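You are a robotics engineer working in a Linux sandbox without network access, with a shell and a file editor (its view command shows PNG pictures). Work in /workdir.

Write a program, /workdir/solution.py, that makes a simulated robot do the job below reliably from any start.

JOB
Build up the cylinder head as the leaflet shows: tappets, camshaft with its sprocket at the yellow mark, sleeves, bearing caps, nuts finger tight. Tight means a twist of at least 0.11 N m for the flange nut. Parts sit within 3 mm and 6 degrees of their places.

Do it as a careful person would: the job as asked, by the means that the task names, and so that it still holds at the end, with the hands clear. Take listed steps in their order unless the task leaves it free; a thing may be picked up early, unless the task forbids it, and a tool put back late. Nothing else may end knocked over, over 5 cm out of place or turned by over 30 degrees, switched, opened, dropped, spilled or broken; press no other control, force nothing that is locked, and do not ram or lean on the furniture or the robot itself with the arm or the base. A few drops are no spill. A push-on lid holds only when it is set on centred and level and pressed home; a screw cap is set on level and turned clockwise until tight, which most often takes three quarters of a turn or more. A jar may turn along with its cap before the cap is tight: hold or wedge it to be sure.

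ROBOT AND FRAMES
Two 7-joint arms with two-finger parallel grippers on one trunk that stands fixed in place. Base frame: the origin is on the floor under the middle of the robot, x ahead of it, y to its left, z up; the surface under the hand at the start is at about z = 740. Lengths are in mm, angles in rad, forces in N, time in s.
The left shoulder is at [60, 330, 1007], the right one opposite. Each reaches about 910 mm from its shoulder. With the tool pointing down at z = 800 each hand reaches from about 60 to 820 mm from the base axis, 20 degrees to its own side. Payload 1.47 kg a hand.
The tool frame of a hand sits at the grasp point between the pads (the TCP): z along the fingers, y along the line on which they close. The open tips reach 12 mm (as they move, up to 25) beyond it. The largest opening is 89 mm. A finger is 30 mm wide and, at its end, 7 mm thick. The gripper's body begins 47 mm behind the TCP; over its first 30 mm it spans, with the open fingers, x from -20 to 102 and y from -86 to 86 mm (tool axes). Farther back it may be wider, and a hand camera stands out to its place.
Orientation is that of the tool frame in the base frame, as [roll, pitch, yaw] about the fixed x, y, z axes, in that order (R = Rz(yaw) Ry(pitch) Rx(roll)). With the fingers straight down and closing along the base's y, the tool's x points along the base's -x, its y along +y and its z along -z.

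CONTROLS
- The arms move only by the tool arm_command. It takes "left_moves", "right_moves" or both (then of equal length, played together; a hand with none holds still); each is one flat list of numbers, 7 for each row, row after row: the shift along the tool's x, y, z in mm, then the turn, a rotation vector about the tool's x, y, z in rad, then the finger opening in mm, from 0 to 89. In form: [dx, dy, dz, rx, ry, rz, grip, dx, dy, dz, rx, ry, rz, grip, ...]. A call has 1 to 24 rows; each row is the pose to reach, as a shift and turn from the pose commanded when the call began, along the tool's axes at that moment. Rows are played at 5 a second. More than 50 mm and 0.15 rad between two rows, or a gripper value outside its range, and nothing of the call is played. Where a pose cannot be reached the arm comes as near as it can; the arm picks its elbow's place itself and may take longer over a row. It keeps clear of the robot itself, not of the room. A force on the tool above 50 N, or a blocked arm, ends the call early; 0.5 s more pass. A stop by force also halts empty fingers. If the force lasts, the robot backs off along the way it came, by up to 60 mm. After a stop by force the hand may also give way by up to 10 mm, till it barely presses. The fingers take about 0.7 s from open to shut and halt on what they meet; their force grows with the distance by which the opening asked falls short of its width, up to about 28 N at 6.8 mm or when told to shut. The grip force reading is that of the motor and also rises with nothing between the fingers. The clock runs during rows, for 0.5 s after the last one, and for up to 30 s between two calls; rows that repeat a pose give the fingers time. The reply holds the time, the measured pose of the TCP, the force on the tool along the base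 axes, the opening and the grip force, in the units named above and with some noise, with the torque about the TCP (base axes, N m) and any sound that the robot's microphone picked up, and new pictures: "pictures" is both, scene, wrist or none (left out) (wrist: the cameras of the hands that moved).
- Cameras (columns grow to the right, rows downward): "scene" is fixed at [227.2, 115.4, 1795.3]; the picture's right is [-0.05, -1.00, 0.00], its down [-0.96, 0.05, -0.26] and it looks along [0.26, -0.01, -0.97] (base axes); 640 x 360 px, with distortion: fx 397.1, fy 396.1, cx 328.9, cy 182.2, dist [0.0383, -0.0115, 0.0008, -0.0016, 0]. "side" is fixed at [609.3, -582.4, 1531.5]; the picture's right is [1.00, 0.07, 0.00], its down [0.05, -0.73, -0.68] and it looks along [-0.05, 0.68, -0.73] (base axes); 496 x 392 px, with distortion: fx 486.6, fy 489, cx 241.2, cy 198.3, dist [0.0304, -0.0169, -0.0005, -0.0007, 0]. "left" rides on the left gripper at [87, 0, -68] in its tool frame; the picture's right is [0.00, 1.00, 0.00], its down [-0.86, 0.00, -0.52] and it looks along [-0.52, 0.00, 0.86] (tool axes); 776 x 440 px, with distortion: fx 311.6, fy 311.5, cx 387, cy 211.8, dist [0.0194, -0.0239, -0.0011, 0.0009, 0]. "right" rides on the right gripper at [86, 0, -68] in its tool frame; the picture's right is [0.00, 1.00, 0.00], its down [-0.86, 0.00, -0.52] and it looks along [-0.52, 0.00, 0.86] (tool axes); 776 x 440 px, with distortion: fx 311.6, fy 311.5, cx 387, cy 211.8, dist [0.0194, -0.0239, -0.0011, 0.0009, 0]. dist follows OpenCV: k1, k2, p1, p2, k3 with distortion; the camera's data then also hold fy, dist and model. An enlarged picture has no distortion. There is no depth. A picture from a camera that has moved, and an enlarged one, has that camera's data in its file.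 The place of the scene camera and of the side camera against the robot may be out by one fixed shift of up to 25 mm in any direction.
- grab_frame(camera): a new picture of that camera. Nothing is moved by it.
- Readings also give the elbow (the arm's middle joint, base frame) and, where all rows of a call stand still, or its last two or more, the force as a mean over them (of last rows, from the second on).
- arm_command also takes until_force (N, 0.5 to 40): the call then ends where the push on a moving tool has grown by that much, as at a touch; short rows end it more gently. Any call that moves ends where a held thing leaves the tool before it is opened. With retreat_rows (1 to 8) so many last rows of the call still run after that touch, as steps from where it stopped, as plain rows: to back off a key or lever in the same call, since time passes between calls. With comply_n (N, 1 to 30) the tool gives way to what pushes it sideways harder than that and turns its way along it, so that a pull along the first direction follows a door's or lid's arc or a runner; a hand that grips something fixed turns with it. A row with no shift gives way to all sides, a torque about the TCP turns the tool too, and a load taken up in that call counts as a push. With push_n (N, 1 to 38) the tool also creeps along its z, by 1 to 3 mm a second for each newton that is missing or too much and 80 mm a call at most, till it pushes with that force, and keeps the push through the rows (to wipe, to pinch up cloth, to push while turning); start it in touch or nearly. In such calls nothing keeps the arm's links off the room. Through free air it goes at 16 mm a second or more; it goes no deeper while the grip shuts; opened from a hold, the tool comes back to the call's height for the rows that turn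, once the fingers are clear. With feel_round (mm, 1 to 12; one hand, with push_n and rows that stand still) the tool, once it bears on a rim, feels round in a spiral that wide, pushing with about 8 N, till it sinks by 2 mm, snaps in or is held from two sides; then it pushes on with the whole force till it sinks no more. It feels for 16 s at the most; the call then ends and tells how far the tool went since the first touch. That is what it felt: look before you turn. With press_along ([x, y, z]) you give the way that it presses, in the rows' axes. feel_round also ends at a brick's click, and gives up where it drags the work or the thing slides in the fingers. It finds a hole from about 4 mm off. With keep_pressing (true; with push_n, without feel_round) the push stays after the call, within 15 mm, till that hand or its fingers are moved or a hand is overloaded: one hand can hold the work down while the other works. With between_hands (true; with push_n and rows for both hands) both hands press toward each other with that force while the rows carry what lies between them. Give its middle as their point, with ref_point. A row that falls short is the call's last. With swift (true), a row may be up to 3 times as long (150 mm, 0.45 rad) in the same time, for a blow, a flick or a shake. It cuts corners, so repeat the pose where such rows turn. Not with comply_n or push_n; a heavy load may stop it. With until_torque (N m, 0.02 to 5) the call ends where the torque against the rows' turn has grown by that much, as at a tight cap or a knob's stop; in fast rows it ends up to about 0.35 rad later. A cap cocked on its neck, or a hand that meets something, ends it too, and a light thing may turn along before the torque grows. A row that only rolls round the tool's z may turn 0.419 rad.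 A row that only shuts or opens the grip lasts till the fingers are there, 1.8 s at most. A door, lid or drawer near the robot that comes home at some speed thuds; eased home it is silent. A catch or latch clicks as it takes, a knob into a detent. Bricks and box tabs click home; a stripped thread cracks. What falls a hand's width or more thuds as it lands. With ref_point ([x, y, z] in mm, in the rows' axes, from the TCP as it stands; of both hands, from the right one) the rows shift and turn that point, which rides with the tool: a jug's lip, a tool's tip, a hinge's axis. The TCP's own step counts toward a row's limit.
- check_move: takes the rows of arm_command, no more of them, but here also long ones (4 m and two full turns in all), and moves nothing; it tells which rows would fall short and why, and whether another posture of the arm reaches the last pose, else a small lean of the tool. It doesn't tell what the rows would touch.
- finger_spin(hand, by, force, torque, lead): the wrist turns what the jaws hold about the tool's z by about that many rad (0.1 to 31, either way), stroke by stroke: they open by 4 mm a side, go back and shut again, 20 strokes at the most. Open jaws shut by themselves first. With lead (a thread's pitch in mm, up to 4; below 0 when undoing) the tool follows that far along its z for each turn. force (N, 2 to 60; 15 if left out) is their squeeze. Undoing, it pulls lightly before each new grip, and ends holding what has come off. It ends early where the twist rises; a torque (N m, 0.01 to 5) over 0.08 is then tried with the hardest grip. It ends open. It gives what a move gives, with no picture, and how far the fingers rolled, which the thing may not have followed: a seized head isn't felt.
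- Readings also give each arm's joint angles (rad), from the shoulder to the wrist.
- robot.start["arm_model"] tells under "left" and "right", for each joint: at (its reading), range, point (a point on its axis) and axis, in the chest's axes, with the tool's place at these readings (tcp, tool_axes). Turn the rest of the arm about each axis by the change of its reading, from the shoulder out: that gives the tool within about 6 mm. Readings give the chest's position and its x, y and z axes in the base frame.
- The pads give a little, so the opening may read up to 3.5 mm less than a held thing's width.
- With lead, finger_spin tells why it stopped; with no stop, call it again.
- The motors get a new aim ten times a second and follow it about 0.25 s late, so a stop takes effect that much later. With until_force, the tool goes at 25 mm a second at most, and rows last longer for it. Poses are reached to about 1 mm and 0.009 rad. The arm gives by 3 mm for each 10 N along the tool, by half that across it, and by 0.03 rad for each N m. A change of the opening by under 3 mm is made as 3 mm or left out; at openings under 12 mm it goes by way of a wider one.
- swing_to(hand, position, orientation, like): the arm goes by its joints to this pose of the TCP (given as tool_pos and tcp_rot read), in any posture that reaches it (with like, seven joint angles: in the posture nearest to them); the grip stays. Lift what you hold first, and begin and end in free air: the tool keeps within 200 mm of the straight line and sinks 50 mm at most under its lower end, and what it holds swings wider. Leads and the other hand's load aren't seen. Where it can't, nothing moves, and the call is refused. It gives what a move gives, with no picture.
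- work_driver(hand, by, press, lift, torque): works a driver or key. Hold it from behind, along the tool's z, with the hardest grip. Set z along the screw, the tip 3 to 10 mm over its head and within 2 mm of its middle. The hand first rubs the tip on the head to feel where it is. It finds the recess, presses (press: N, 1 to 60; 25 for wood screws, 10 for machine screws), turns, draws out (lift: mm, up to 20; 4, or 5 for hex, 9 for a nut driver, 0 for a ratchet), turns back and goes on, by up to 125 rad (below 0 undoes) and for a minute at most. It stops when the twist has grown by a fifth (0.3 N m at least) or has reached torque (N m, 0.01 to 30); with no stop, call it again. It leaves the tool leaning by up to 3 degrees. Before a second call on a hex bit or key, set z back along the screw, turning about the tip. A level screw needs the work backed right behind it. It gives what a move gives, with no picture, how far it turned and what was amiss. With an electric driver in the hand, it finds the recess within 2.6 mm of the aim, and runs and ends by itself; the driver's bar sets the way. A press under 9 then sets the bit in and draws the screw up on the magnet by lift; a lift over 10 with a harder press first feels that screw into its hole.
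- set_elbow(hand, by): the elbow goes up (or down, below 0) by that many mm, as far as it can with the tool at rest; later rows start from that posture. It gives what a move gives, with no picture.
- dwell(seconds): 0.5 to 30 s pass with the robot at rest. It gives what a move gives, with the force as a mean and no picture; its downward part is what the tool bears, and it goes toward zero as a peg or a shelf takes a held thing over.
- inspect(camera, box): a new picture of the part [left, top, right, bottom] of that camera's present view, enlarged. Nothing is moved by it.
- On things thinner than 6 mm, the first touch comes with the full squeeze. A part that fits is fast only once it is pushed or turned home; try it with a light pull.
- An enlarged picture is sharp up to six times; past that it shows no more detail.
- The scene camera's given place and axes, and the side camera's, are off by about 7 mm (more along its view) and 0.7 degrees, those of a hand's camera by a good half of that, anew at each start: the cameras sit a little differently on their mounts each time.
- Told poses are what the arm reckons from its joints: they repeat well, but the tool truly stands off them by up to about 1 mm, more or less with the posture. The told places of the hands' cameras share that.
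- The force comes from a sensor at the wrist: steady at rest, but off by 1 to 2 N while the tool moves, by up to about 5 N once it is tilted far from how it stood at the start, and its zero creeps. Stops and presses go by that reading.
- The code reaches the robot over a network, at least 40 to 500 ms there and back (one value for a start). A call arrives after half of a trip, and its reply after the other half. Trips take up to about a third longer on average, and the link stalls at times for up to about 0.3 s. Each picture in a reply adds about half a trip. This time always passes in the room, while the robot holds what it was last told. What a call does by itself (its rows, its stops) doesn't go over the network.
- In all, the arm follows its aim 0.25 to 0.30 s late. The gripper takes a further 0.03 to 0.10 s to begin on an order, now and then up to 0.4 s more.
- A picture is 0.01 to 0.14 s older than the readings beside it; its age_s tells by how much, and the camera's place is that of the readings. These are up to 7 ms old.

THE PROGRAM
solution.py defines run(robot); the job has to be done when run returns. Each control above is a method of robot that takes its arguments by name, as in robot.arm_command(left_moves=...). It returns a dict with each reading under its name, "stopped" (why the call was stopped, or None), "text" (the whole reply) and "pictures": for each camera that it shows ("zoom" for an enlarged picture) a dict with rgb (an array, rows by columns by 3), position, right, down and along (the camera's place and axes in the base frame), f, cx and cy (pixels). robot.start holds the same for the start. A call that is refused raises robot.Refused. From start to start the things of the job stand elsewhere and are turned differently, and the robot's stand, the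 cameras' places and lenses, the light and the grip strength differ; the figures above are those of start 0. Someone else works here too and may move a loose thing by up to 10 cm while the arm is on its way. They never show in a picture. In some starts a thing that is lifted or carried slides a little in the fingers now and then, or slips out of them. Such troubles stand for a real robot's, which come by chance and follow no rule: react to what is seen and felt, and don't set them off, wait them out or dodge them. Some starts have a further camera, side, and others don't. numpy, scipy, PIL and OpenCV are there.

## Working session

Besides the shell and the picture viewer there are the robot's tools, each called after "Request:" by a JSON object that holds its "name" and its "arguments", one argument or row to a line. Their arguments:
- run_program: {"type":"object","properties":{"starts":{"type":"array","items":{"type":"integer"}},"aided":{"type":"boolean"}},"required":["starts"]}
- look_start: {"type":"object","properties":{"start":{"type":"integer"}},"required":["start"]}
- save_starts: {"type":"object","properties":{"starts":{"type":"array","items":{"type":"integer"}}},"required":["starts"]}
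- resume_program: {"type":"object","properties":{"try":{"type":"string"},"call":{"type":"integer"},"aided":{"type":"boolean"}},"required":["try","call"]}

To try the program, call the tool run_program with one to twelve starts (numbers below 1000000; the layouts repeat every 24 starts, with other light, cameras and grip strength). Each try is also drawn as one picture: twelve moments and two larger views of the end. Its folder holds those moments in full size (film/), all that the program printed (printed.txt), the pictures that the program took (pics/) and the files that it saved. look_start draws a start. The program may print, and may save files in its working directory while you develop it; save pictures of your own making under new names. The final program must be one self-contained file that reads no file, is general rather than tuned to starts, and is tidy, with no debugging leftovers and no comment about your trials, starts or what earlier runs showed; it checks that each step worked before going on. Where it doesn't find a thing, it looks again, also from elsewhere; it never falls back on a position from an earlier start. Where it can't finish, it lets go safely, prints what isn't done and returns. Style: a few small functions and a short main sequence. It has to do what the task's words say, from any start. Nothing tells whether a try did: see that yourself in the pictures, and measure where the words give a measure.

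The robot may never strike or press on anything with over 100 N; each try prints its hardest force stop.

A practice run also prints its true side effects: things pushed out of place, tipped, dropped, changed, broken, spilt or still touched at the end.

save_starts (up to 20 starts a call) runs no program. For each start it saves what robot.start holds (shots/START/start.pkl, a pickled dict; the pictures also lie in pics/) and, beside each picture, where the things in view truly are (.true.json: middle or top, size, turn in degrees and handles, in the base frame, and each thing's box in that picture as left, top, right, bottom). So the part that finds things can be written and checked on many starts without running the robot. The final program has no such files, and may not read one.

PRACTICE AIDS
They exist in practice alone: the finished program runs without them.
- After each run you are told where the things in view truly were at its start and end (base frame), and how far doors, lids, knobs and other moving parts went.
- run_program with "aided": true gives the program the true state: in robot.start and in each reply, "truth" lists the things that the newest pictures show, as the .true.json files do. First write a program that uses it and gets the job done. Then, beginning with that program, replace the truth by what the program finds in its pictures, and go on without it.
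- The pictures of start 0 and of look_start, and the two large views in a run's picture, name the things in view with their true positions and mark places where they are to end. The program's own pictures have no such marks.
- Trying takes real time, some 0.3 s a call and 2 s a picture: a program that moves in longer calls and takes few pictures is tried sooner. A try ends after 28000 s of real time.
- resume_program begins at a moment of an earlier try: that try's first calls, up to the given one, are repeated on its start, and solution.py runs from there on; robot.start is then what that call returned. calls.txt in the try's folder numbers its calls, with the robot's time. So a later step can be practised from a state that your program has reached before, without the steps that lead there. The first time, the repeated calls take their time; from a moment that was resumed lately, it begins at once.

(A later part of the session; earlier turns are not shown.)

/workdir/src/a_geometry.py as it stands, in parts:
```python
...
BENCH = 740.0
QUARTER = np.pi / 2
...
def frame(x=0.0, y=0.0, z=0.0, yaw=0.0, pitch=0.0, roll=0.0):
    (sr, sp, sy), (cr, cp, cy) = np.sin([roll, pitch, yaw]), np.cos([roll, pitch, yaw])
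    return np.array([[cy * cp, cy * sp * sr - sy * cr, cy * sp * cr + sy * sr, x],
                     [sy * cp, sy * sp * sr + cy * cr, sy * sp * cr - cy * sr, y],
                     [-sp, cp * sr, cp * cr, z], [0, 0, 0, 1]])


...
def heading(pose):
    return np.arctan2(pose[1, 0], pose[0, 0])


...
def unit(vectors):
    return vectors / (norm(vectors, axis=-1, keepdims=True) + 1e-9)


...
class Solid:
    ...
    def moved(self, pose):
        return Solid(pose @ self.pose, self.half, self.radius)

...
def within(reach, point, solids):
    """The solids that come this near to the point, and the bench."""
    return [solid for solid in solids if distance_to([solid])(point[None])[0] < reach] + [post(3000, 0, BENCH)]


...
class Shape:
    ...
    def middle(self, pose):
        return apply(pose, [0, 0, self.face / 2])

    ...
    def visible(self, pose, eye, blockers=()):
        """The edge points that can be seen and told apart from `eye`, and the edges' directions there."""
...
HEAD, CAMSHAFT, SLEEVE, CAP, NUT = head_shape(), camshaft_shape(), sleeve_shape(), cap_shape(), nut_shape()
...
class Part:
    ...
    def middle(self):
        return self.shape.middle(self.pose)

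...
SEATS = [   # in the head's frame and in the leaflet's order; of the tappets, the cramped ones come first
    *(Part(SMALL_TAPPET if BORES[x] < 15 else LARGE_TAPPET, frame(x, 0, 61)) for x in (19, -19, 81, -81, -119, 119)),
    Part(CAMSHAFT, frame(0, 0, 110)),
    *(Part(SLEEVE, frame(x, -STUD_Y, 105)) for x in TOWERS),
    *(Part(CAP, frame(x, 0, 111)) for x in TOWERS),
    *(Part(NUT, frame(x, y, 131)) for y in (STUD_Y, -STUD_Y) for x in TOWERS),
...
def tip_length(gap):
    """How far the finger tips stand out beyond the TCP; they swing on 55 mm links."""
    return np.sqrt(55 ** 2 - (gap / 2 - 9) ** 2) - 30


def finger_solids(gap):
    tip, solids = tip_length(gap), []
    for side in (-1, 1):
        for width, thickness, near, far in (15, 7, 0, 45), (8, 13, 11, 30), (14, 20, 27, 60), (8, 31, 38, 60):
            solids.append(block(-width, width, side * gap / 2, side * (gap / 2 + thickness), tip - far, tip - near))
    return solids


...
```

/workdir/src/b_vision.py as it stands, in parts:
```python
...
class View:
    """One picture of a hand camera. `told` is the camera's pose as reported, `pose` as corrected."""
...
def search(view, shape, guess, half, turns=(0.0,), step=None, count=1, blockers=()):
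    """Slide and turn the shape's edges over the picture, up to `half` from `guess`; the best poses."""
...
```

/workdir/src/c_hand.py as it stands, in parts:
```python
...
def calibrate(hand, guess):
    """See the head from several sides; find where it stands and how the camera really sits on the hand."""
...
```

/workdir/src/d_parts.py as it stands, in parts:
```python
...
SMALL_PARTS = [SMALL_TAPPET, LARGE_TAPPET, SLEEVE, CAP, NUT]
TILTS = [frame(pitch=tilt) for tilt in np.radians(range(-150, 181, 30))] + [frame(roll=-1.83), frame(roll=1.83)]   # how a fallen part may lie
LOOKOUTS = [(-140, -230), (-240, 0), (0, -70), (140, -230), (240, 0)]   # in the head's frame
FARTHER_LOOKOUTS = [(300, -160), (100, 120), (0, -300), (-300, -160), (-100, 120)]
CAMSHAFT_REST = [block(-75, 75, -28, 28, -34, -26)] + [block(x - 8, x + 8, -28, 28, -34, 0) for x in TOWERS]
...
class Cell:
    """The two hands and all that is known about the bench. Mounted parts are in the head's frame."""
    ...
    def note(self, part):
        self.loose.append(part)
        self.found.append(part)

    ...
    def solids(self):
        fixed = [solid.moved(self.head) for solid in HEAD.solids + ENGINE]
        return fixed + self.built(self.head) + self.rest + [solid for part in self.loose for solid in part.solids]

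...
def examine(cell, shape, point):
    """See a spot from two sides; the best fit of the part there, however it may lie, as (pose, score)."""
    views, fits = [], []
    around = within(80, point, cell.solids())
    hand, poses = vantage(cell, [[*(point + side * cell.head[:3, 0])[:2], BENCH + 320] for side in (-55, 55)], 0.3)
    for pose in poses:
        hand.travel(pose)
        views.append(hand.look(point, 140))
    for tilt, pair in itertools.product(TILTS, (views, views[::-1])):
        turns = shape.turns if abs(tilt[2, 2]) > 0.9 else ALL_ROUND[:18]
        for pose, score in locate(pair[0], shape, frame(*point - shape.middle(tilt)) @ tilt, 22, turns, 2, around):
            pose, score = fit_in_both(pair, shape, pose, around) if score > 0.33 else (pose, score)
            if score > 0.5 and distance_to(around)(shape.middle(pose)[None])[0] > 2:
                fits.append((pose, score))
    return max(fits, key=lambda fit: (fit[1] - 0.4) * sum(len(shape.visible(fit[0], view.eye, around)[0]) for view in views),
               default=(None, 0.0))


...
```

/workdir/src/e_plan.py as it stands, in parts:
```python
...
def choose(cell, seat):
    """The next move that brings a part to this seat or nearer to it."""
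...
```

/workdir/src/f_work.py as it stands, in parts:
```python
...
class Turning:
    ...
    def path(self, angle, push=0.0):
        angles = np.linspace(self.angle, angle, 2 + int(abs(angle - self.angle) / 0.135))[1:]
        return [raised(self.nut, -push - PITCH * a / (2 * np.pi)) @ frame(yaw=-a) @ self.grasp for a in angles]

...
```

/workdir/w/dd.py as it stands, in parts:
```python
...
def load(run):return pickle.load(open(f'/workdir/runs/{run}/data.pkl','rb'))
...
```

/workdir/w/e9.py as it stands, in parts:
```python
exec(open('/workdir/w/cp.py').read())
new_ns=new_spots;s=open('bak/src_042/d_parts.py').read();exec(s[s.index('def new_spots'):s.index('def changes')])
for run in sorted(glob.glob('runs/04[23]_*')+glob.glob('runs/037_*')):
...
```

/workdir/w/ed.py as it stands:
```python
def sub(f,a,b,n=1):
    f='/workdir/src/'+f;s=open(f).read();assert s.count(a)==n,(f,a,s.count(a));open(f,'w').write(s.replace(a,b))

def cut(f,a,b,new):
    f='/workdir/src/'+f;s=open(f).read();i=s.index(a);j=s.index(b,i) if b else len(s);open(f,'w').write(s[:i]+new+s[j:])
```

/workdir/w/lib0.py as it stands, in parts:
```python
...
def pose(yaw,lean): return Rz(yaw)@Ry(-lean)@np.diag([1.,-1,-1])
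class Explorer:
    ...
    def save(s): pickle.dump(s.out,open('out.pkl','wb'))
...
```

View /tmp/n80.png

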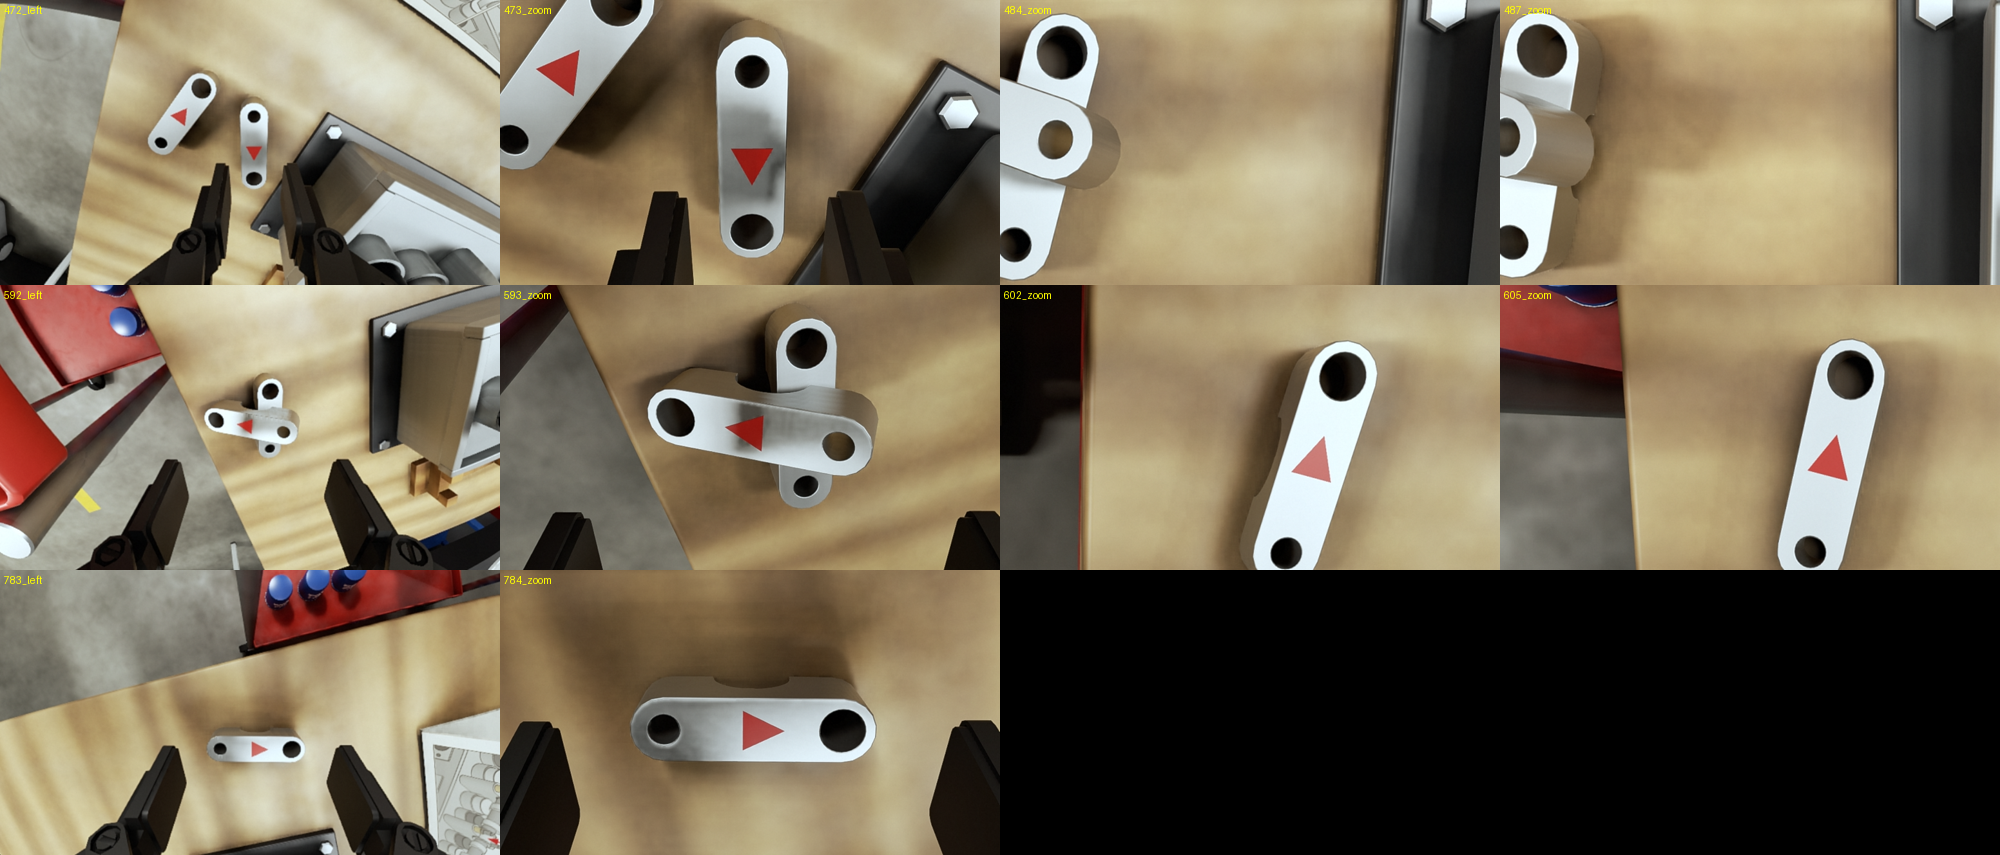

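```bash
cd /workdir && cat runs/047_start80/pics/497_zoom.json; echo; cat runs/047_start80/pics/592_left.json; echo; cat w/cp.py; cat w/x_small.py; cat w/x_fish.py; python3 -c "
from PIL import Image, ImageDraw
names=['491_left','494_left','497_zoom','500_zoom','511_zoom','514_zoom']
o=Image.new('RGB',(3*600,2*340))
for k,n in enumerate(names):
    i=Image.open(f'runs/047_start80/pics/{n}.png').convert('RGB').resize((600,340));ImageDraw.Draw(i).text((4,4),n,fill='yellow');o.paste(i,((k%3)*600,(k//3)*340))
o.save('/tmp/n80.png')"
```

```text
{"position": [716.3, 262.8, 1059.1], "right": [-0.0023, -1.0, 0.0033], "down": [-0.9709, 0.003, 0.2396], "along": [-0.2396, -0.0026, -0.9709], "f": 1651.6, "cx": 57.9, "cy": 634.6, "age_s": 0.107}
{"position": [777.8, 186.2, 906.5], "right": [-0.2798, -0.9473, 0.1562], "down": [-0.841, 0.3203, 0.436], "along": [-0.4631, -0.0093, -0.8863], "f": 311.6, "cx": 387.0, "cy": 211.8, "fy": 311.5, "dist": [0.0194, -0.0239, -0.0011, 0.0009, 0], "model": "radial", "age_s": 0.087}
import sys,os;os.chdir('/workdir')
exec(open('/workdir/w/dd.py').read())
np.set_printoptions(precision=2,suppress=True,linewidth=190)
def unpack(d):
    v=View(dict(d['pic'],rgb=cv2.imdecode(d['png'],1)),d['corr']);v.fingers=[Solid(*s) for s in d['fingers']];v.raw=cv2.imdecode(d['png'],1);return v
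def cp(run,n):
    st=pickle.load(open(f'runs/{run}/cp{n:02d}.pkl','rb'));c=cell_of(run,st);c.views={k:unpack(d) for k,d in st['views'].items()};c.call=st['call'];return c
def seen(run):return pickle.load(open(f'runs/{run}/seen.pkl','rb'))
def ang(p):return np.degrees(angles_of(p)).round()
def desc(pl):return pl and f"{pl.part.shape.name} {pl.hand.side} {pl.start[:2,3].round()} {ang(pl.start@pl.grasp.pose)}>{ang(pl.goal@pl.grasp.pose)} goal {pl.goal[:3,3].round()} d{pl.drop}"

def snap(plan,tag):
    v=plan.hand.look(plan.part.shape.middle(plan.hand.pose@plan.held),70)
    im=v.picture['rgb'][:,:,::-1].copy()
    for u in v.project(plan.part.shape.visible(plan.hand.pose@plan.held,v.eye,v.fingers)[0][::3]):cv2.circle(im,(int(u[0]),int(u[1])),1,(0,255,0),-1)
    cv2.putText(im,'%d %s %.1f'%(CALLS[0],tag,plan.hand.gap),(5,30),0,1,(0,0,255),2);cv2.imwrite('s%04d.jpg'%CALLS[0],im)
def tip(cell,q,amount):
    for place in free_places(cell,q):
        gs=[g for g in HANDLING[q.shape].grasps if angles_of(g.pose)[1]>0.3]
        plan=plan_move(cell,q,raised(q.shape.laid(frame(pitch=-amount),place),12),Handling(gs,HANDLING[q.shape].pick_turns,ALL_ROUND,0,[0,4,8,12],[]))[1]
        if plan:return plan
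def do(cell,plan,watch=False):
    cell.clear_for(plan.hand).park();known=[p for p in cell.loose if p is not plan.part];note=''
    try:
        pick(cell,plan)
        if watch:
            snap(plan,'lifted');carry(cell,plan,raised(plan.goal@inv(plan.held),25));snap(plan,'carried')
    except Trouble as e:plan.goal=plan.start;note=str(e)[-45:-25]
    set_down(cell,plan);search_for(cell,plan.part.shape,[plan.part.shape.middle(plan.goal)])
    new=[p for p in cell.loose if p not in known and p.shape is plan.part.shape]
    bite=plan.part.shape.middle(inv(plan.grasp.pose))
    ROW.append('%s%d>%d b(%.0f,%.0f,w%.0f) %s want%.1f got%s;'%(plan.hand.side[0],ang(plan.start@plan.grasp.pose)[1],ang(plan.goal@plan.grasp.pose)[1],bite[0],25-bite[2],plan.grasp.width,note,plan.goal[2,2],'%.1f'%new[0].pose[2,2] if new else None))
    return new[0] if new else None
ROW=[]
def run(robot):
    robot=ROBOT[0]=Counting(robot);cell=Cell(robot)
    try:
        get_ready(cell);survey(cell)
        for shape in (NUT,SLEEVE)*2:
            ROW[:]=[shape.name]
            try:
                plan=next(filter(None,(tip(cell,p,1.35) for p in cell.loose[::-1] if p.shape is shape and p.upright)),None)
                q=plan and do(cell,plan)
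                ROW.append('||')
                for _ in range(4):
                    if not q or q.upright:break
                    plan=plan_righting(cell,q);q=plan and do(cell,plan,True)
            finally:print(*ROW)
    except Trouble as e:log(traceback.format_exc());print(e)
    finally:pickle.dump(SEEN,open('seen.pkl','wb'))
    print('real %.0f s'%(time.time()-T0))

def snap(plan,tag):
    v=plan.hand.look(plan.part.shape.middle(plan.hand.pose@inv(plan.grasp.pose)),110)
    im=v.picture['rgb'][:,:,::-1].copy()
    cv2.putText(im,'%d %s %.1f'%(CALLS[0],tag,plan.hand.gap),(5,30),0,1,(0,0,255),2);cv2.imwrite('s%04d.jpg'%CALLS[0],im)
def find(cell,plan,known):
    search_for(cell,plan.part.shape,[plan.part.shape.middle(plan.goal)])
    new=[p for p in cell.loose if p.shape is plan.part.shape and all(apart(p.pose,k.pose)>5 for k in known)]
    ROW.append('[%d] got%s;'%(CALLS[0],'%s%.1f'%(apply(inv(cell.head),new[0].middle).astype(int),new[0].pose[2,2]) if new else None))
    return new[0] if new else None
def spill(cell,shape,spot):
    goal=cell.head@next(s for s in SEATS[::-1] if s.shape is shape).pose
    for _ in range(3):
        plan=cheapest([(0,p) for p in cell.loose if p.shape is shape and p.upright],lambda p:plan_move(cell,p,goal,HANDLING[shape]))[1]
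        h=plan.hand;cell.clear_for(h).park();known=[p for p in cell.loose if p is not plan.part]
        try:pick(cell,plan);break
        except Trouble:plan.goal=plan.start;set_down(cell,plan);find(cell,plan,known)
    try:
        h.move(*plan_way(cell,plan,frame(*(apply(cell.head,spot)-plan.goal[:3,3]))@plan.goal@inv(plan.held)),step=20.)
        h.set_grip(h.gap+12);h.set_grip(0)
    except Trouble:pass
    plan.goal=plan.start;set_down(cell,plan);return find(cell,plan,known)
def do(cell,plan):
    cell.clear_for(plan.hand).park();known=[p for p in cell.loose if p is not plan.part];note=''
    try:pick(cell,plan)
    except Trouble as e:plan.goal=plan.start;note=str(e)[4:30]
    snap(plan,note);log('JOINTS',plan.hand.reading('joint angles'),'lag',tw(inv(plan.start@plan.grasp.pose)@plan.hand.pose))
    set_down(cell,plan)
    ROW.append('%s%s w%.0f s%d g%.0f %s'%(plan.hand.side[0],ang(plan.start@plan.grasp.pose).astype(int),plan.grasp.width,plan.grasp.spare,plan.grasp.cost,note))
    return find(cell,plan,known)
ROW=[]
def run(robot):
    robot=ROBOT[0]=Counting(robot);cell=Cell(robot)
    try:
        get_ready(cell);survey(cell);mount(cell,SEATS[6]);survey(cell)
        for k,shape in enumerate((SLEEVE,NUT,NUT,SLEEVE,NUT,NUT)):
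            ROW[:]=[shape.name];x=RNG.choice([-100,0,100])+RNG.uniform(-20,20)
            try:
                q=spill(cell,shape,[x,-36 if k>2 else -70,30])
                for _ in range(4):
                    if not q or apply(inv(cell.head),q.middle)[1]<-125:break
                    plan=plan_righting(cell,q)
                    if not plan:ROW.append('NOPLAN');break
                    q=do(cell,plan)
                if not q:cell.mounted.append(Part(shape,frame(0,0,20)))
            except Exception as e:log(traceback.format_exc());ROW.append(repr(e)[:80])
            finally:print(*ROW)
    except Trouble as e:log(traceback.format_exc());print(e)
    finally:pickle.dump(SEEN,open('seen.pkl','wb'))
    print('real %.0f s'%(time.time()-T0))
```

View /tmp/n80.png

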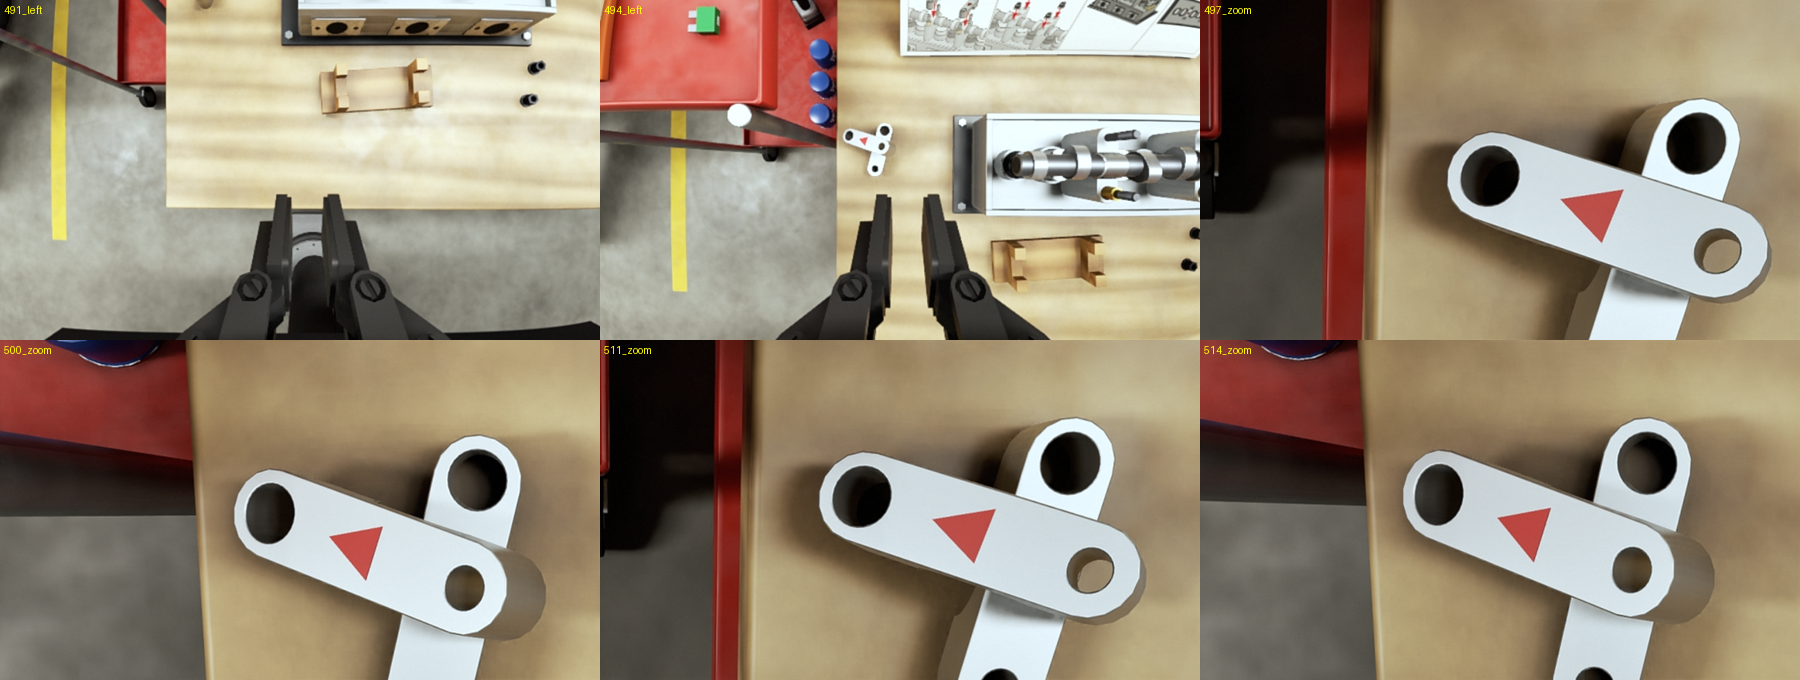

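```bash
cd /workdir && cat w/dd.py | head -60; cat > w/replay.py <<'E'
# rebuild calibration of a clean run from its saved pictures
import sys,os,json,glob,pickle,time;os.chdir('/workdir')
exec(''.join(open(f).read() for f in sorted(glob.glob('/workdir/src/[a-z]_*.py'))))
from PIL import Image
np.set_printoptions(precision=2,suppress=True,linewidth=190)
def pic(run,n):
    f=glob.glob(f'runs/{run}/pics/{n:03d}_*.png')[0] if isinstance(n,int) else f'runs/{run}/pics/{n}.png'
    return dict(json.load(open(f[:-4]+'.json')),rgb=np.array(Image.open(f).convert('RGB')))
def numbers(run):return sorted({int(os.path.basename(f).split('_')[0]) for f in glob.glob(f'runs/{run}/pics/*.png')})
class FakeRobot:
    start=pickle.load(open('shots/0/start.pkl','rb'))
def fake_cell(run):
    cell=Cell(FakeRobot)
    for h in cell.hands:
        h.queue=[];h.move=h.travel=lambda *a,**k:None;h.park=lambda:None
        def look(at=None,width=None,h=h):
            v=View(pic(run,h.queue.pop(0)),h.correction);h.pose=v.told@inv(h.mount);v.fingers=[s.moved(h.pose) for s in finger_solids(h.gap)];return v
        h.look=look
    return cell
def calibrated(run,xy,yaw):
    cell=fake_cell(run);f=f'/tmp/cal_{run}.pkl';n=numbers(run)
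    if not os.path.exists(f):
        for h,q in zip(cell.hands[::-1],(n[3:7],n[7:11])):
            h.queue=q;calibrate(h,frame(*xy,BENCH,np.radians(yaw)))
        pickle.dump([(h.head,h.correction) for h in cell.hands],open(f,'wb'))
    for h,(a,b) in zip(cell.hands,pickle.load(open(f,'rb'))):h.head,h.correction=a,b
    cell.head=cell.hands[0].head;return cell
def angles_of(pose):return np.array([np.arctan2(-pose[2, 1], -pose[2, 2]), np.arcsin(-pose[2, 0]), heading(pose)])
def ang(p):return np.degrees(angles_of(p)).round()
def desc(pl):return pl and f"{pl.part.shape.name} {pl.hand.side} {pl.start[:2,3].round()} {ang(pl.start@pl.grasp.pose)}>{ang(pl.goal@pl.grasp.pose)} w{pl.grasp.width:.1f} bite{pl.part.shape.middle(inv(pl.grasp.pose))} tip {tip_length(pl.grasp.width):.1f} goal {pl.goal[:3,3].round()} d{pl.drop}"
E
cat > w/r80.py <<'E'
exec(open('/workdir/w/replay.py').read())
run='047_start80';cell=calibrated(run,(675.5,-100),-90.7);print(cell.head[:3,3],np.degrees(heading(cell.head)))
cell.mounted=SEATS[:9];cell.note(Part(CAP,frame(697,171,740,np.radians(76))))
for x,y in (576,-278),(702,-337),(531,-266),(644,-487):cell.note(Part(NUT,frame(x,y,740)))
cell.found+=[Part(NUT,frame(x,y,740)) for x,y in [(474,70),(457,-163),(399,-191),(427,-13),(475,-95),(464,-267),(541,193),(556,137),(698,113)]]
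cell.rest=[s.moved(frame(546,-57,774,np.radians(-87))) for s in CAMSHAFT_REST]
h=cell.hands[0];h.gap=15
vantage=lambda *a:(h,[None,None])
for q in (497,500),(511,514):
    vs=[View(pic(run,n),h.correction) for n in q]
    rays=[unit(v.pose[:3,:3]@np.r_[(v.size/2-v.centre)/v.focal,1]) for v in vs]
    t=np.linalg.lstsq(np.c_[rays[0],-rays[1]],vs[1].eye-vs[0].eye,rcond=None)[0];point=vs[0].eye+rays[0]*t[0]
    h.queue=list(q);t=time.time();pose,score=examine(cell,CAP,point);print(point,'->',CAP.middle(pose),pose[:3,2],pose[:3,1],score,time.time()-t)
    p=Part(CAP,pose);cell.loose.append(p);print(p.upright,desc(choose(cell,SEATS[9])));cell.loose.remove(p)
E
OMP_NUM_THREADS=1 python3 w/r80.py
```

```text
import sys;exec(open('/workdir/w/plan1.py').read().split("if __name__")[0].replace('def search_for(*a):pass',''))
DEBUG=lambda *a:0
SH={s.name:s for s in(SMALL_TAPPET,LARGE_TAPPET,SLEEVE,CAP,NUT,CAMSHAFT)}
def load(run):return pickle.load(open(f'/workdir/runs/{run}/data.pkl','rb'))
def rgb(d):return cv2.imdecode(d['png'],1)
def view(d):
    v=View(dict(d['pic'],rgb=rgb(d)),d['corr']);v.fingers=[s.moved(d['tool']) for s in finger_solids(d['gap'])];v.raw=rgb(d);return v
def cell_of(run,st):
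    r=R();r.start=pickle.load(open(f'shots/{int(run.split("start")[1])%24}/start.pkl','rb'));c=Cell(r);c.head=st['head']
    c.loose=[Part(SH[n],p) for n,p in st['loose']];c.mounted=[Part(SH[n],p) for n,p in st['mounted']];c.rest=[Solid(*s) for s in st['rest']];c.found=[Part(SH[n],p) for n,p in st.get('found',[])]
    for h in c.hands:h.head=c.head
    return c
def dots(im,v,pts,col=(0,255,0),k=1):
    for u in v.project(pts):
        if abs(u).max()<3000:cv2.circle(im,(int((u[0]*k+(k-1)/2)*16),int((u[1]*k+(k-1)/2)*16)),14,col,-1,cv2.LINE_AA,4)
    return im
def mont(ims,cols,f='w/a.png'):
    ims=list(ims);ims+=[ims[0]*0]*(-len(ims)%cols);cv2.imwrite(f,np.vstack([np.hstack(ims[i:i+cols]) for i in range(0,len(ims),cols)]))
RUNS=[f'029_start{s}' for s in(9,13,15,16,17,19,23,3)]
[676.24 -98.88 739.  ] -90.61830637087195
[716.52 207.19 750.15] -> [707.61 190.66 770.55] [-0.04 -0.16 -0.99] [-0.32 -0.93  0.16] 0.5257197118693429 13.428937196731567
False bearing cap left [708. 192.] [ -9.  -5. -15.]>[ -9.  -5. -55.] w72.0 bite[ 8.32 -0.   19.84] tip 17.9 goal [ 471. -180.  766.] d0Traceback (most recent call last):
  File "/workdir/w/r80.py", line 13, in <module>
    h.queue=list(q);t=time.time();pose,score=examine(cell,CAP,point);print(point,'->',CAP.middle(pose),pose[:3,2],pose[:3,1],score,time.time()-t)
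                                                                                      ~~~~~~~~~~^^^^^^
  File "<string>", line 167, in middle
  File "<string>", line 49, in apply
TypeError: 'NoneType' object is not subscriptable
```

```bash
cd /workdir && cp -r src bak/src_047 && python3 - <<'E'
exec(open('/workdir/w/ed.py').read())
sub('d_parts.py','''TILTS = [frame(pitch=tilt) for tilt in np.radians(range(-150, 181, 30))] + [frame(roll=-1.83), frame(roll=1.83)]   # how a fallen part may lie
''','''TILTS = [frame(pitch=tilt) for tilt in np.radians(range(-150, 181, 30))] + [frame(roll=-1.83), frame(roll=1.83)]   # how a fallen part may lie
PROPPED = [frame(roll=slope) @ frame(pitch=side * QUARTER) for slope in (-0.9, -0.46, 0.46, 0.9) for side in range(4)]   # a cap with one end up
''',1)
sub('d_parts.py','''    views, fits = [], []
    around = within(80, point, cell.solids())
''','''    tilts, play = (TILTS + PROPPED, 36) if shape is CAP else (TILTS, 22)
    views, fits, around = [], [], within(80, point, cell.solids())
''',1)
sub('d_parts.py','views.append(hand.look(point, 140))','views.append(hand.look(point, 30 + 5 * play))',1)
sub('d_parts.py','itertools.product(TILTS, (views','itertools.product(tilts, (views',1)
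sub('d_parts.py','@ tilt, 22, turns, 2, around)','@ tilt, play, turns, 2, around)',1)
E
OMP_NUM_THREADS=1 python3 w/r80.py
```

```text
[676.24 -98.88 739.  ] -90.61830637087195
[716.52 207.19 750.15] -> [706.14 185.19 764.81] [-0.14 -0.42 -0.9 ] [-0.3  -0.84  0.44] 0.8311688311688312 40.07117462158203
False bearing cap left [708. 189.] [-25.  -3.   3.]>[-25.  -3. -47.] w69.0 bite[-0.76  0.   23.42] tip 18.7 goal [519. 105. 774.] d0
[712.25 200.75 749.04] -> [705.89 185.78 764.83] [0.16 0.42 0.9 ] [-0.3  -0.84  0.44] 0.8200975153620091 42.94034433364868
False bearing cap left [704. 182.] [  -1.  -23. -110.]>[ -0.   3. -30.] w19.7 bite[-11.    -0.    20.99] tip 25.0 goal [515. 104. 740.] d3
```

```bash
cd /workdir && for r in 62 70 87; do echo; echo == $r; awk '$4!="arm_command"{printf "%s%s ", $1, substr($4,1,1)}' runs/047_start$r/calls.txt; done
```

```text
== 62
1s 2s 4g 5i 7i 9i 11i 13i 15s 17i 19i 21i 23i 26g 27i 28i 29i 30i 31i 32i 33i 34i 37g 38i 40s 43g 44i 45i 46i 47i 50g 51i 52i 55g 57s 60g 61i 62i 65g 66i 67i 69s 72g 73i 74i 77g 78i 79i 82g 83i 84i 86s 89g 90i 91i 93s 96g 97i 98i 101g 102i 104s 108g 109i 116i 117i 123i 125s 129g 130i 138i 139i 144i 146s 150g 151i 160i 161i 166i 168s 172g 173i 181i 182i 187i 189s 193g 194i 202i 203i 208i 210s 214g 215i 223i 224i 230i 232s 236g 237i 250i 253i 255s 259g 260i 267i 268i 273i 276g 279g 281s 284g 287g 288i 291g 293s 297g 298i 305i 306i 312s 315i 331i 333s 337g 338i 346i 347i 354i 375i 377s 381g 382i 389i 390i 397i 399s 403g 404i 413i 414i 419i 421s 425g 426i 435i 436i 524i 526s 530g 531i 538i 539i 627i 629s 633g 634i 642i 643i 731i 733s 737g 738i 745i 746i 835i 839s 
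== 70
1s 2s 4g 5i 7i 9i 11i 13i 15s 17i 19i 21i 23i 26g 27i 28i 29i 30i 31i 32i 33i 34i 35i 36i 39g 40i 42s 45g 46i 47i 48i 49i 50i 53g 56g 57i 59s 63g 64i 71i 72i 79i 81s 85g 86i 97i 100i 102s 106g 107i 116i 117i 122i 124s 128g 129i 138i 139i 144i 146s 150g 151i 160i 161i 166i 168s 172g 173i 181i 182i 187i 190i 203i 205s 209g 210i 217i 218i 223i 226i 239i 241s 245g 246i 258s 261i 264i 266s 270g 271i 278i 279i 285i 287s 290g 293g 295s 298g 301g 304g 306s 310g 311i 319i 320i 327i 352i 355i 373i 375s 379g 380i 388i 389i 397i 408i 410s 414g 415i 426i 429i 432g 435i 438i 440s 444g 445i 460i 463i 465s 469g 470i 482i 485i 487s 491g 492i 499i 500i 507i 509s 513g 514i 527i 530i 532s 536g 537i 545i 546i 553i 555s 559g 560i 569i 570i 658i 660s 664g 665i 673i 674i 762i 764s 768g 769i 778i 779i 867i 869s 873g 874i 882i 883i 972i 976s 
== 87
1s 2s 4g 5i 7i 9i 11i 13i 15s 17i 19i 21i 23i 26g 27i 28i 29i 30i 31i 32i 35g 36i 37i 40g 41i 42i 43i 44i 45i 47s 50g 51i 52i 53i 56g 58s 62g 63i 64i 73i 74i 80i 82s 86g 87i 95i 96i 104i 106s 110g 111i 119i 120i 126i 128s 132g 133i 141i 142i 150i 152s 156g 157i 165i 166i 173i 175s 179g 180i 188i 189i 195i 197s 201g 202i 214s 217i 220i 222s 226g 227i 235i 236i 242i 245g 248g 251g 253s 256g 259g 261s 265g 266i 273i 274i 281i 295i 297s 301g 302i 310i 311i 317s 320i 346i 349i 365i 367s 371g 372i 379i 380i 387i 389s 393g 394i 406i 409i 411s 415g 416i 425i 426i 433i 435s 439g 440i 449i 450i 539i 541s 545g 546i 554i 555i 643i 645s 649g 650i 658i 659i 745i 764i 766s 770g 771i 779i 780i 876i 880s 
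```

```bash
cd /workdir && python3 - <<'E'
s=open('w/r80.py').read()
s=s.replace("vantage=lambda","""_f=fit_in_both
def fit_in_both(views,shape,pose,around):
    r=_f(views,shape,pose,around)
    if r[1]>.55:print('   ',shape.middle(r[0]),r[0][:3,2],r[0][:3,1],'%.2f'%r[1],sum(len(shape.visible(r[0],v.eye,around)[0]) for v in views))
    return r
vantage=lambda""").replace("(497,500),(511,514)","((497,500),)")
open('w/r80b.py','w').write(s)
E
OMP_NUM_THREADS=1 python3 w/r80b.py; cat w/d9.py
```

```text
[676.24 -98.88 739.  ] -90.61830637087195
    [696.18 172.33 752.33] [-0.06  0.04 -1.  ] [-0.97  0.25  0.07] 0.69 296
    [706.06 186.37 764.25] [0.15 0.4  0.91] [-0.31 -0.85  0.43] 0.74 417
    [706.14 185.19 764.81] [-0.14 -0.42 -0.9 ] [-0.3  -0.84  0.44] 0.83 350
    [706.24 185.61 765.02] [-0.12 -0.43 -0.89] [-0.3  -0.84  0.45] 0.78 344
[716.52 207.19 750.15] -> [706.14 185.19 764.81] [-0.14 -0.42 -0.9 ] [-0.3  -0.84  0.44] 0.8311688311688312 38.758477210998535
False bearing cap left [708. 189.] [-25.  -3.   3.]>[-25.  -3. -47.] w69.0 bite[-0.76  0.   23.42] tip 18.7 goal [519. 105. 774.] d0
exec(open('w/dd.py').read())
rng=np.random.default_rng(int(sys.argv[1]))
def cases(N):
  for n in range(N):
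    s=int(rng.integers(24));c=make(s);shape=[NUT,SLEEVE,NUT,SMALL_TAPPET,NUT,SLEEVE,LARGE_TAPPET][n%7];k={NUT:11,SLEEVE:7,CAP:9,SMALL_TAPPET:0,LARGE_TAPPET:0}[shape]
    c.mounted=SEATS[:k];c.loose=[p for p in c.loose if p.shape not in [x.shape for x in c.mounted]]
    src=[p for p in c.loose if p.shape is shape][rng.integers(2)];c.loose.remove(src)
    tilt=[frame(roll=1.83) if shape is NUT else frame(pitch=QUARTER),frame(pitch=np.pi),frame()][rng.choice(3,p=[.6,.15,.25])];tray=n%2
    for _ in range(3000):
        x,y=(rng.uniform(-135,135),rng.uniform(-45,-15)*(1 if shape is not NUT or rng.random()<.7 else -1)) if tray else (rng.uniform(-170,170),rng.uniform(-88,-60));pt=apply(c.head,[x,y,58*tray]);pose=shape.laid(frame(yaw=rng.random()*7)@tilt,pt)
        if distance_to(c.solids())(apply(pose,shape.edges[:,:3])+[0,0,.6]).min()>.5:break
    else:continue
    yield f'{s} {shape.name[:3]} {int(x),int(y)} z{pose[2,2]:.0f}',c,Part(shape,pose)
def judge(c,h,q,g):
    t=q.pose@g.pose;f,b=(apply(t,p) for p in gripper_points(round(g.width+1,1),round(g.width+g.spare,1)));d=distance_to(within(150,q.middle,c.without(q).solids()))
    return f'{h.side[0]} {np.degrees(angles_of(t)).astype(int)} w{g.width:.0f} g{g.cost:.0f} s{strain(h,t):.0f} f{d(f).min():.1f} b{d(b).min():.0f}'
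if __name__=='__main__':
  for tag,c,q in cases(int(sys.argv[2])):
    t0=time.time();print(tag,' | '.join(judge(c,h,q,cramped_grasp(c,h,q)) for h in c.hands),'t%.0f'%(time.time()-t0),flush=True)
```

```bash
cd /workdir && for r in runs/042_start* runs/037_start*; do echo -n "$r: "; python3 - $r <<'E'
import sys,re
L=open(sys.argv[1]+'/log.txt').read().splitlines()
for i,l in enumerate(L):
    if 'PRESSED' in l:
        p=L[i-1];F=re.search(r'F \[(.*?)\]',p);g=re.search(r'gap (\S+)',p)
        s=next((x for x in L[i:i+60] if 'SEATED' in x),'').split()[-1:]
        print(l.split()[2],'F',F and F.group(1).split()[-1],'g',g and g.group(1),'seen',*s,end=' | ')
print()
E
done; sed -n '397,408p' runs/047_start70/calls.txt | tr '\n' ';'; echo; sed -n '315,375p' runs/047_start62/calls.txt | awk '{printf "%s:%s ",$1,$2}'
```

```text
runs/042_start36: 2.0 F 5. g 0.0 seen 1.25 | 1.7 F 0.3 g 0.0 seen 0.5 | 1.7 F 1.1 g 8.4 seen 0.23 | -0.8 F 22.8 g 9.6 seen 0.09 | 
runs/042_start38: -0.6 F 22.3 g 9.3 seen -0.09 | -0.3 F 23.2 g 8.7 seen 0.05 | 
runs/042_start42: 0.2 F 21.4 g 8.8 seen -0.26 | 0.1 F 32.7 g 7.7 seen -0.19 | 
runs/042_start45: 5.5 F 37.4 g 9.7 seen 3.51 | 1.2 F 38.4 g 7.6 seen -0.2 | 0.3 F 27.5 g 7.6 seen 0.61 | 
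runs/042_start46: 0.2 F 21.4 g 8.4 seen -0.13 | -0.3 F 2.1 g 7.6 seen 0.67 | 
runs/042_start54: 0.3 F 22. g 7.7 seen -0.05 | 2.0 F 37.6 g 7.7 seen 2.61 | -0.1 F 21.4 g 9.2 seen 1.0 | 
runs/042_start56: 0.2 F 21.9 g 7.6 seen -0.29 | 0.2 F 22.1 g 7.9 seen -0.28 | 
runs/042_start57: 0.4 F 27.2 g 7.6 seen -0.42 | 0.3 F 22.1 g 8.1 seen -0.15 | 
runs/042_start61: 0.2 F 21.4 g 0.0 seen 1.23 | -6.2 F 10.6 g 11.6 seen 0.27 | -1.6 F 21.8 g 11.9 seen 0.29 | 
runs/042_start63: -0.4 F 22.7 g 7.7 seen -0.21 | -0.5 F 21.8 g 8.9 seen -0.38 | 
runs/042_start64: 0.2 F 21.7 g 7.6 seen 0.31 | -1.1 F 22.3 g 9.7 seen -0.36 | 
runs/042_start65: -0.2 F 22.2 g 8.2 seen -0.38 | -0.5 F 27.5 g 8.5 seen -0.44 | 
runs/037_start24: -0.2 F 21.8 g 8.0 seen -0.51 | -0.0 F 22.6 g 8.0 seen 0.04 | 
runs/037_start25: -0.2 F 21.3 g 8.1 seen -0.26 | -0.1 F 22.4 g 8.3 seen -0.04 | 
runs/037_start26: 2.0 F 37.6 g 7.6 seen 1.88 | -0.6 F 21.5 g 9.2 seen -0.38 | -0.6 F 21.6 g 8.4 seen 0.25 | 
runs/037_start27: -0.3 F 21.2 g 7.6 seen -0.23 | 1.9 F 38.6 g 7.6 seen 0.64 | -0.5 F 22.6 g 9.7 seen -0.14 | 
runs/037_start28: 0.5 F 21.7 g 10.0 seen -0.16 | -0.6 F 21.8 g 7.6 seen 0.38 | 
runs/037_start29: 0.8 F 29.4 g 7.7 seen 0.74 | -0.5 F 21.2 g 8.0 seen -0.62 | 
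runs/037_start30: 4.9 F 38.2 g 7.6 seen 3.97 | 4.7 F 37.9 g 8.5 seen 3.95 | 4.7 F 37.5 g 8.5 seen 4.02 | 
runs/037_start31: 2.1 F 37.3 g 7.6 seen 1.69 | -0.2 F 22.3 g 9.5 seen -0.27 | -0.7 F 22. g 8.7 seen -0.09 | 
runs/037_start32: -3.3 F 13.5 g 11.5 seen 2.21 | 0.7 F 22.1 g 8.3 seen -0.28 | 0.4 F 21.1 g 8.0 seen -0.06 | 
runs/037_start34: -1.2 F 21.2 g 9.8 seen -0.39 | -2.0 F 21.2 g 8.2 seen -0.06 | 
runs/037_start35: -0.2 F 22.3 g 7.7 seen -0.16 | -0.0 F 21.2 g 7.7 seen -0.03 | 
runs/037_start68: 0.9 F 38.9 g 9.2 seen -0.04 | 0.8 F 38.2 g 8.8 seen -0.38 | 
397 724.0 s inspect;398 724.9 s arm_command;399 727.0 s arm_command;400 728.1 s arm_command;401 730.3 s arm_command;402 731.4 s arm_command;403 732.5 s arm_command;404 733.5 s arm_command;405 734.6 s arm_command;406 735.7 s arm_command;407 737.4 s arm_command;408 737.5 s inspect;
315:697.6 316:698.9 317:700.2 318:702.5 319:703.8 320:705.8 321:707.1 322:708.4 323:709.7 324:711.0 325:712.2 326:713.5 327:714.8 328:716.5 329:717.8 330:719.6 331:720.0 332:727.0 333:728.2 334:732.8 335:734.1 336:739.4 337:739.7 338:740.2 339:742.1 340:743.2 341:746.3 342:747.8 343:749.2 344:755.1 345:757.4 346:757.7 347:758.3 348:759.5 349:762.6 350:763.9 351:765.8 352:768.0 353:769.2 354:769.6 355:770.9 356:773.1 357:774.4 358:776.3 359:777.6 360:778.9 361:780.2 362:781.4 363:782.7 364:784.0 365:785.2 366:786.5 367:787.8 368:789.1 369:790.4 370:791.6 371:792.9 372:794.8 373:796.1 374:798.0 375:798.3 
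```

```bash
cd /workdir && python3 - <<'E'
import glob,collections,numpy as np
D=collections.defaultdict(list)
for r in glob.glob('runs/042_start*')+glob.glob('runs/037_start*'):
    for l in open(r+'/log.txt'):
        w=l.split()
        if len(w)>2 and w[1]=='PICK':name=w[2]
        if len(w)>2 and w[1]=='SEATED':D[name].append(float(w[2]))
for k,v in D.items():print(k,len(v),np.percentile(v,[0,10,50,80]).round(2),sorted(v)[-14:])
E
```

```text
small 75 [-0.59 -0.12  0.33  0.86] [0.88, 0.9, 1.01, 1.05, 1.08, 1.14, 1.14, 1.23, 1.25, 1.53, 1.54, 1.63, 1.91, 2.1]
large 72 [-2.33 -0.61  0.29  0.63] [0.63, 0.66, 0.68, 0.71, 0.73, 0.8, 0.83, 0.94, 0.94, 0.97, 1.0, 1.07, 1.08, 1.12]
camshaft 24 [-0.8  -0.49  0.35  0.62] [0.25, 0.34, 0.36, 0.36, 0.38, 0.39, 0.51, 0.52, 0.6, 0.66, 0.82, 1.2, 1.36, 2.05]
sleeve 55 [-0.62 -0.38 -0.06  0.65] [0.38, 0.61, 0.64, 0.67, 0.74, 1.0, 1.69, 1.88, 2.21, 2.61, 3.51, 3.95, 3.97, 4.02]
bearing 46 [-0.79 -0.46 -0.11  0.16] [0.09, 0.14, 0.15, 0.15, 0.16, 0.16, 0.23, 0.39, 0.4, 0.46, 0.5, 0.52, 0.67, 0.69]
nut 93 [-0.79 -0.1   0.47  1.17] [1.38, 1.43, 1.54, 1.55, 1.56, 1.59, 1.69, 2.05, 2.06, 2.33, 2.78, inf, inf, inf]
```

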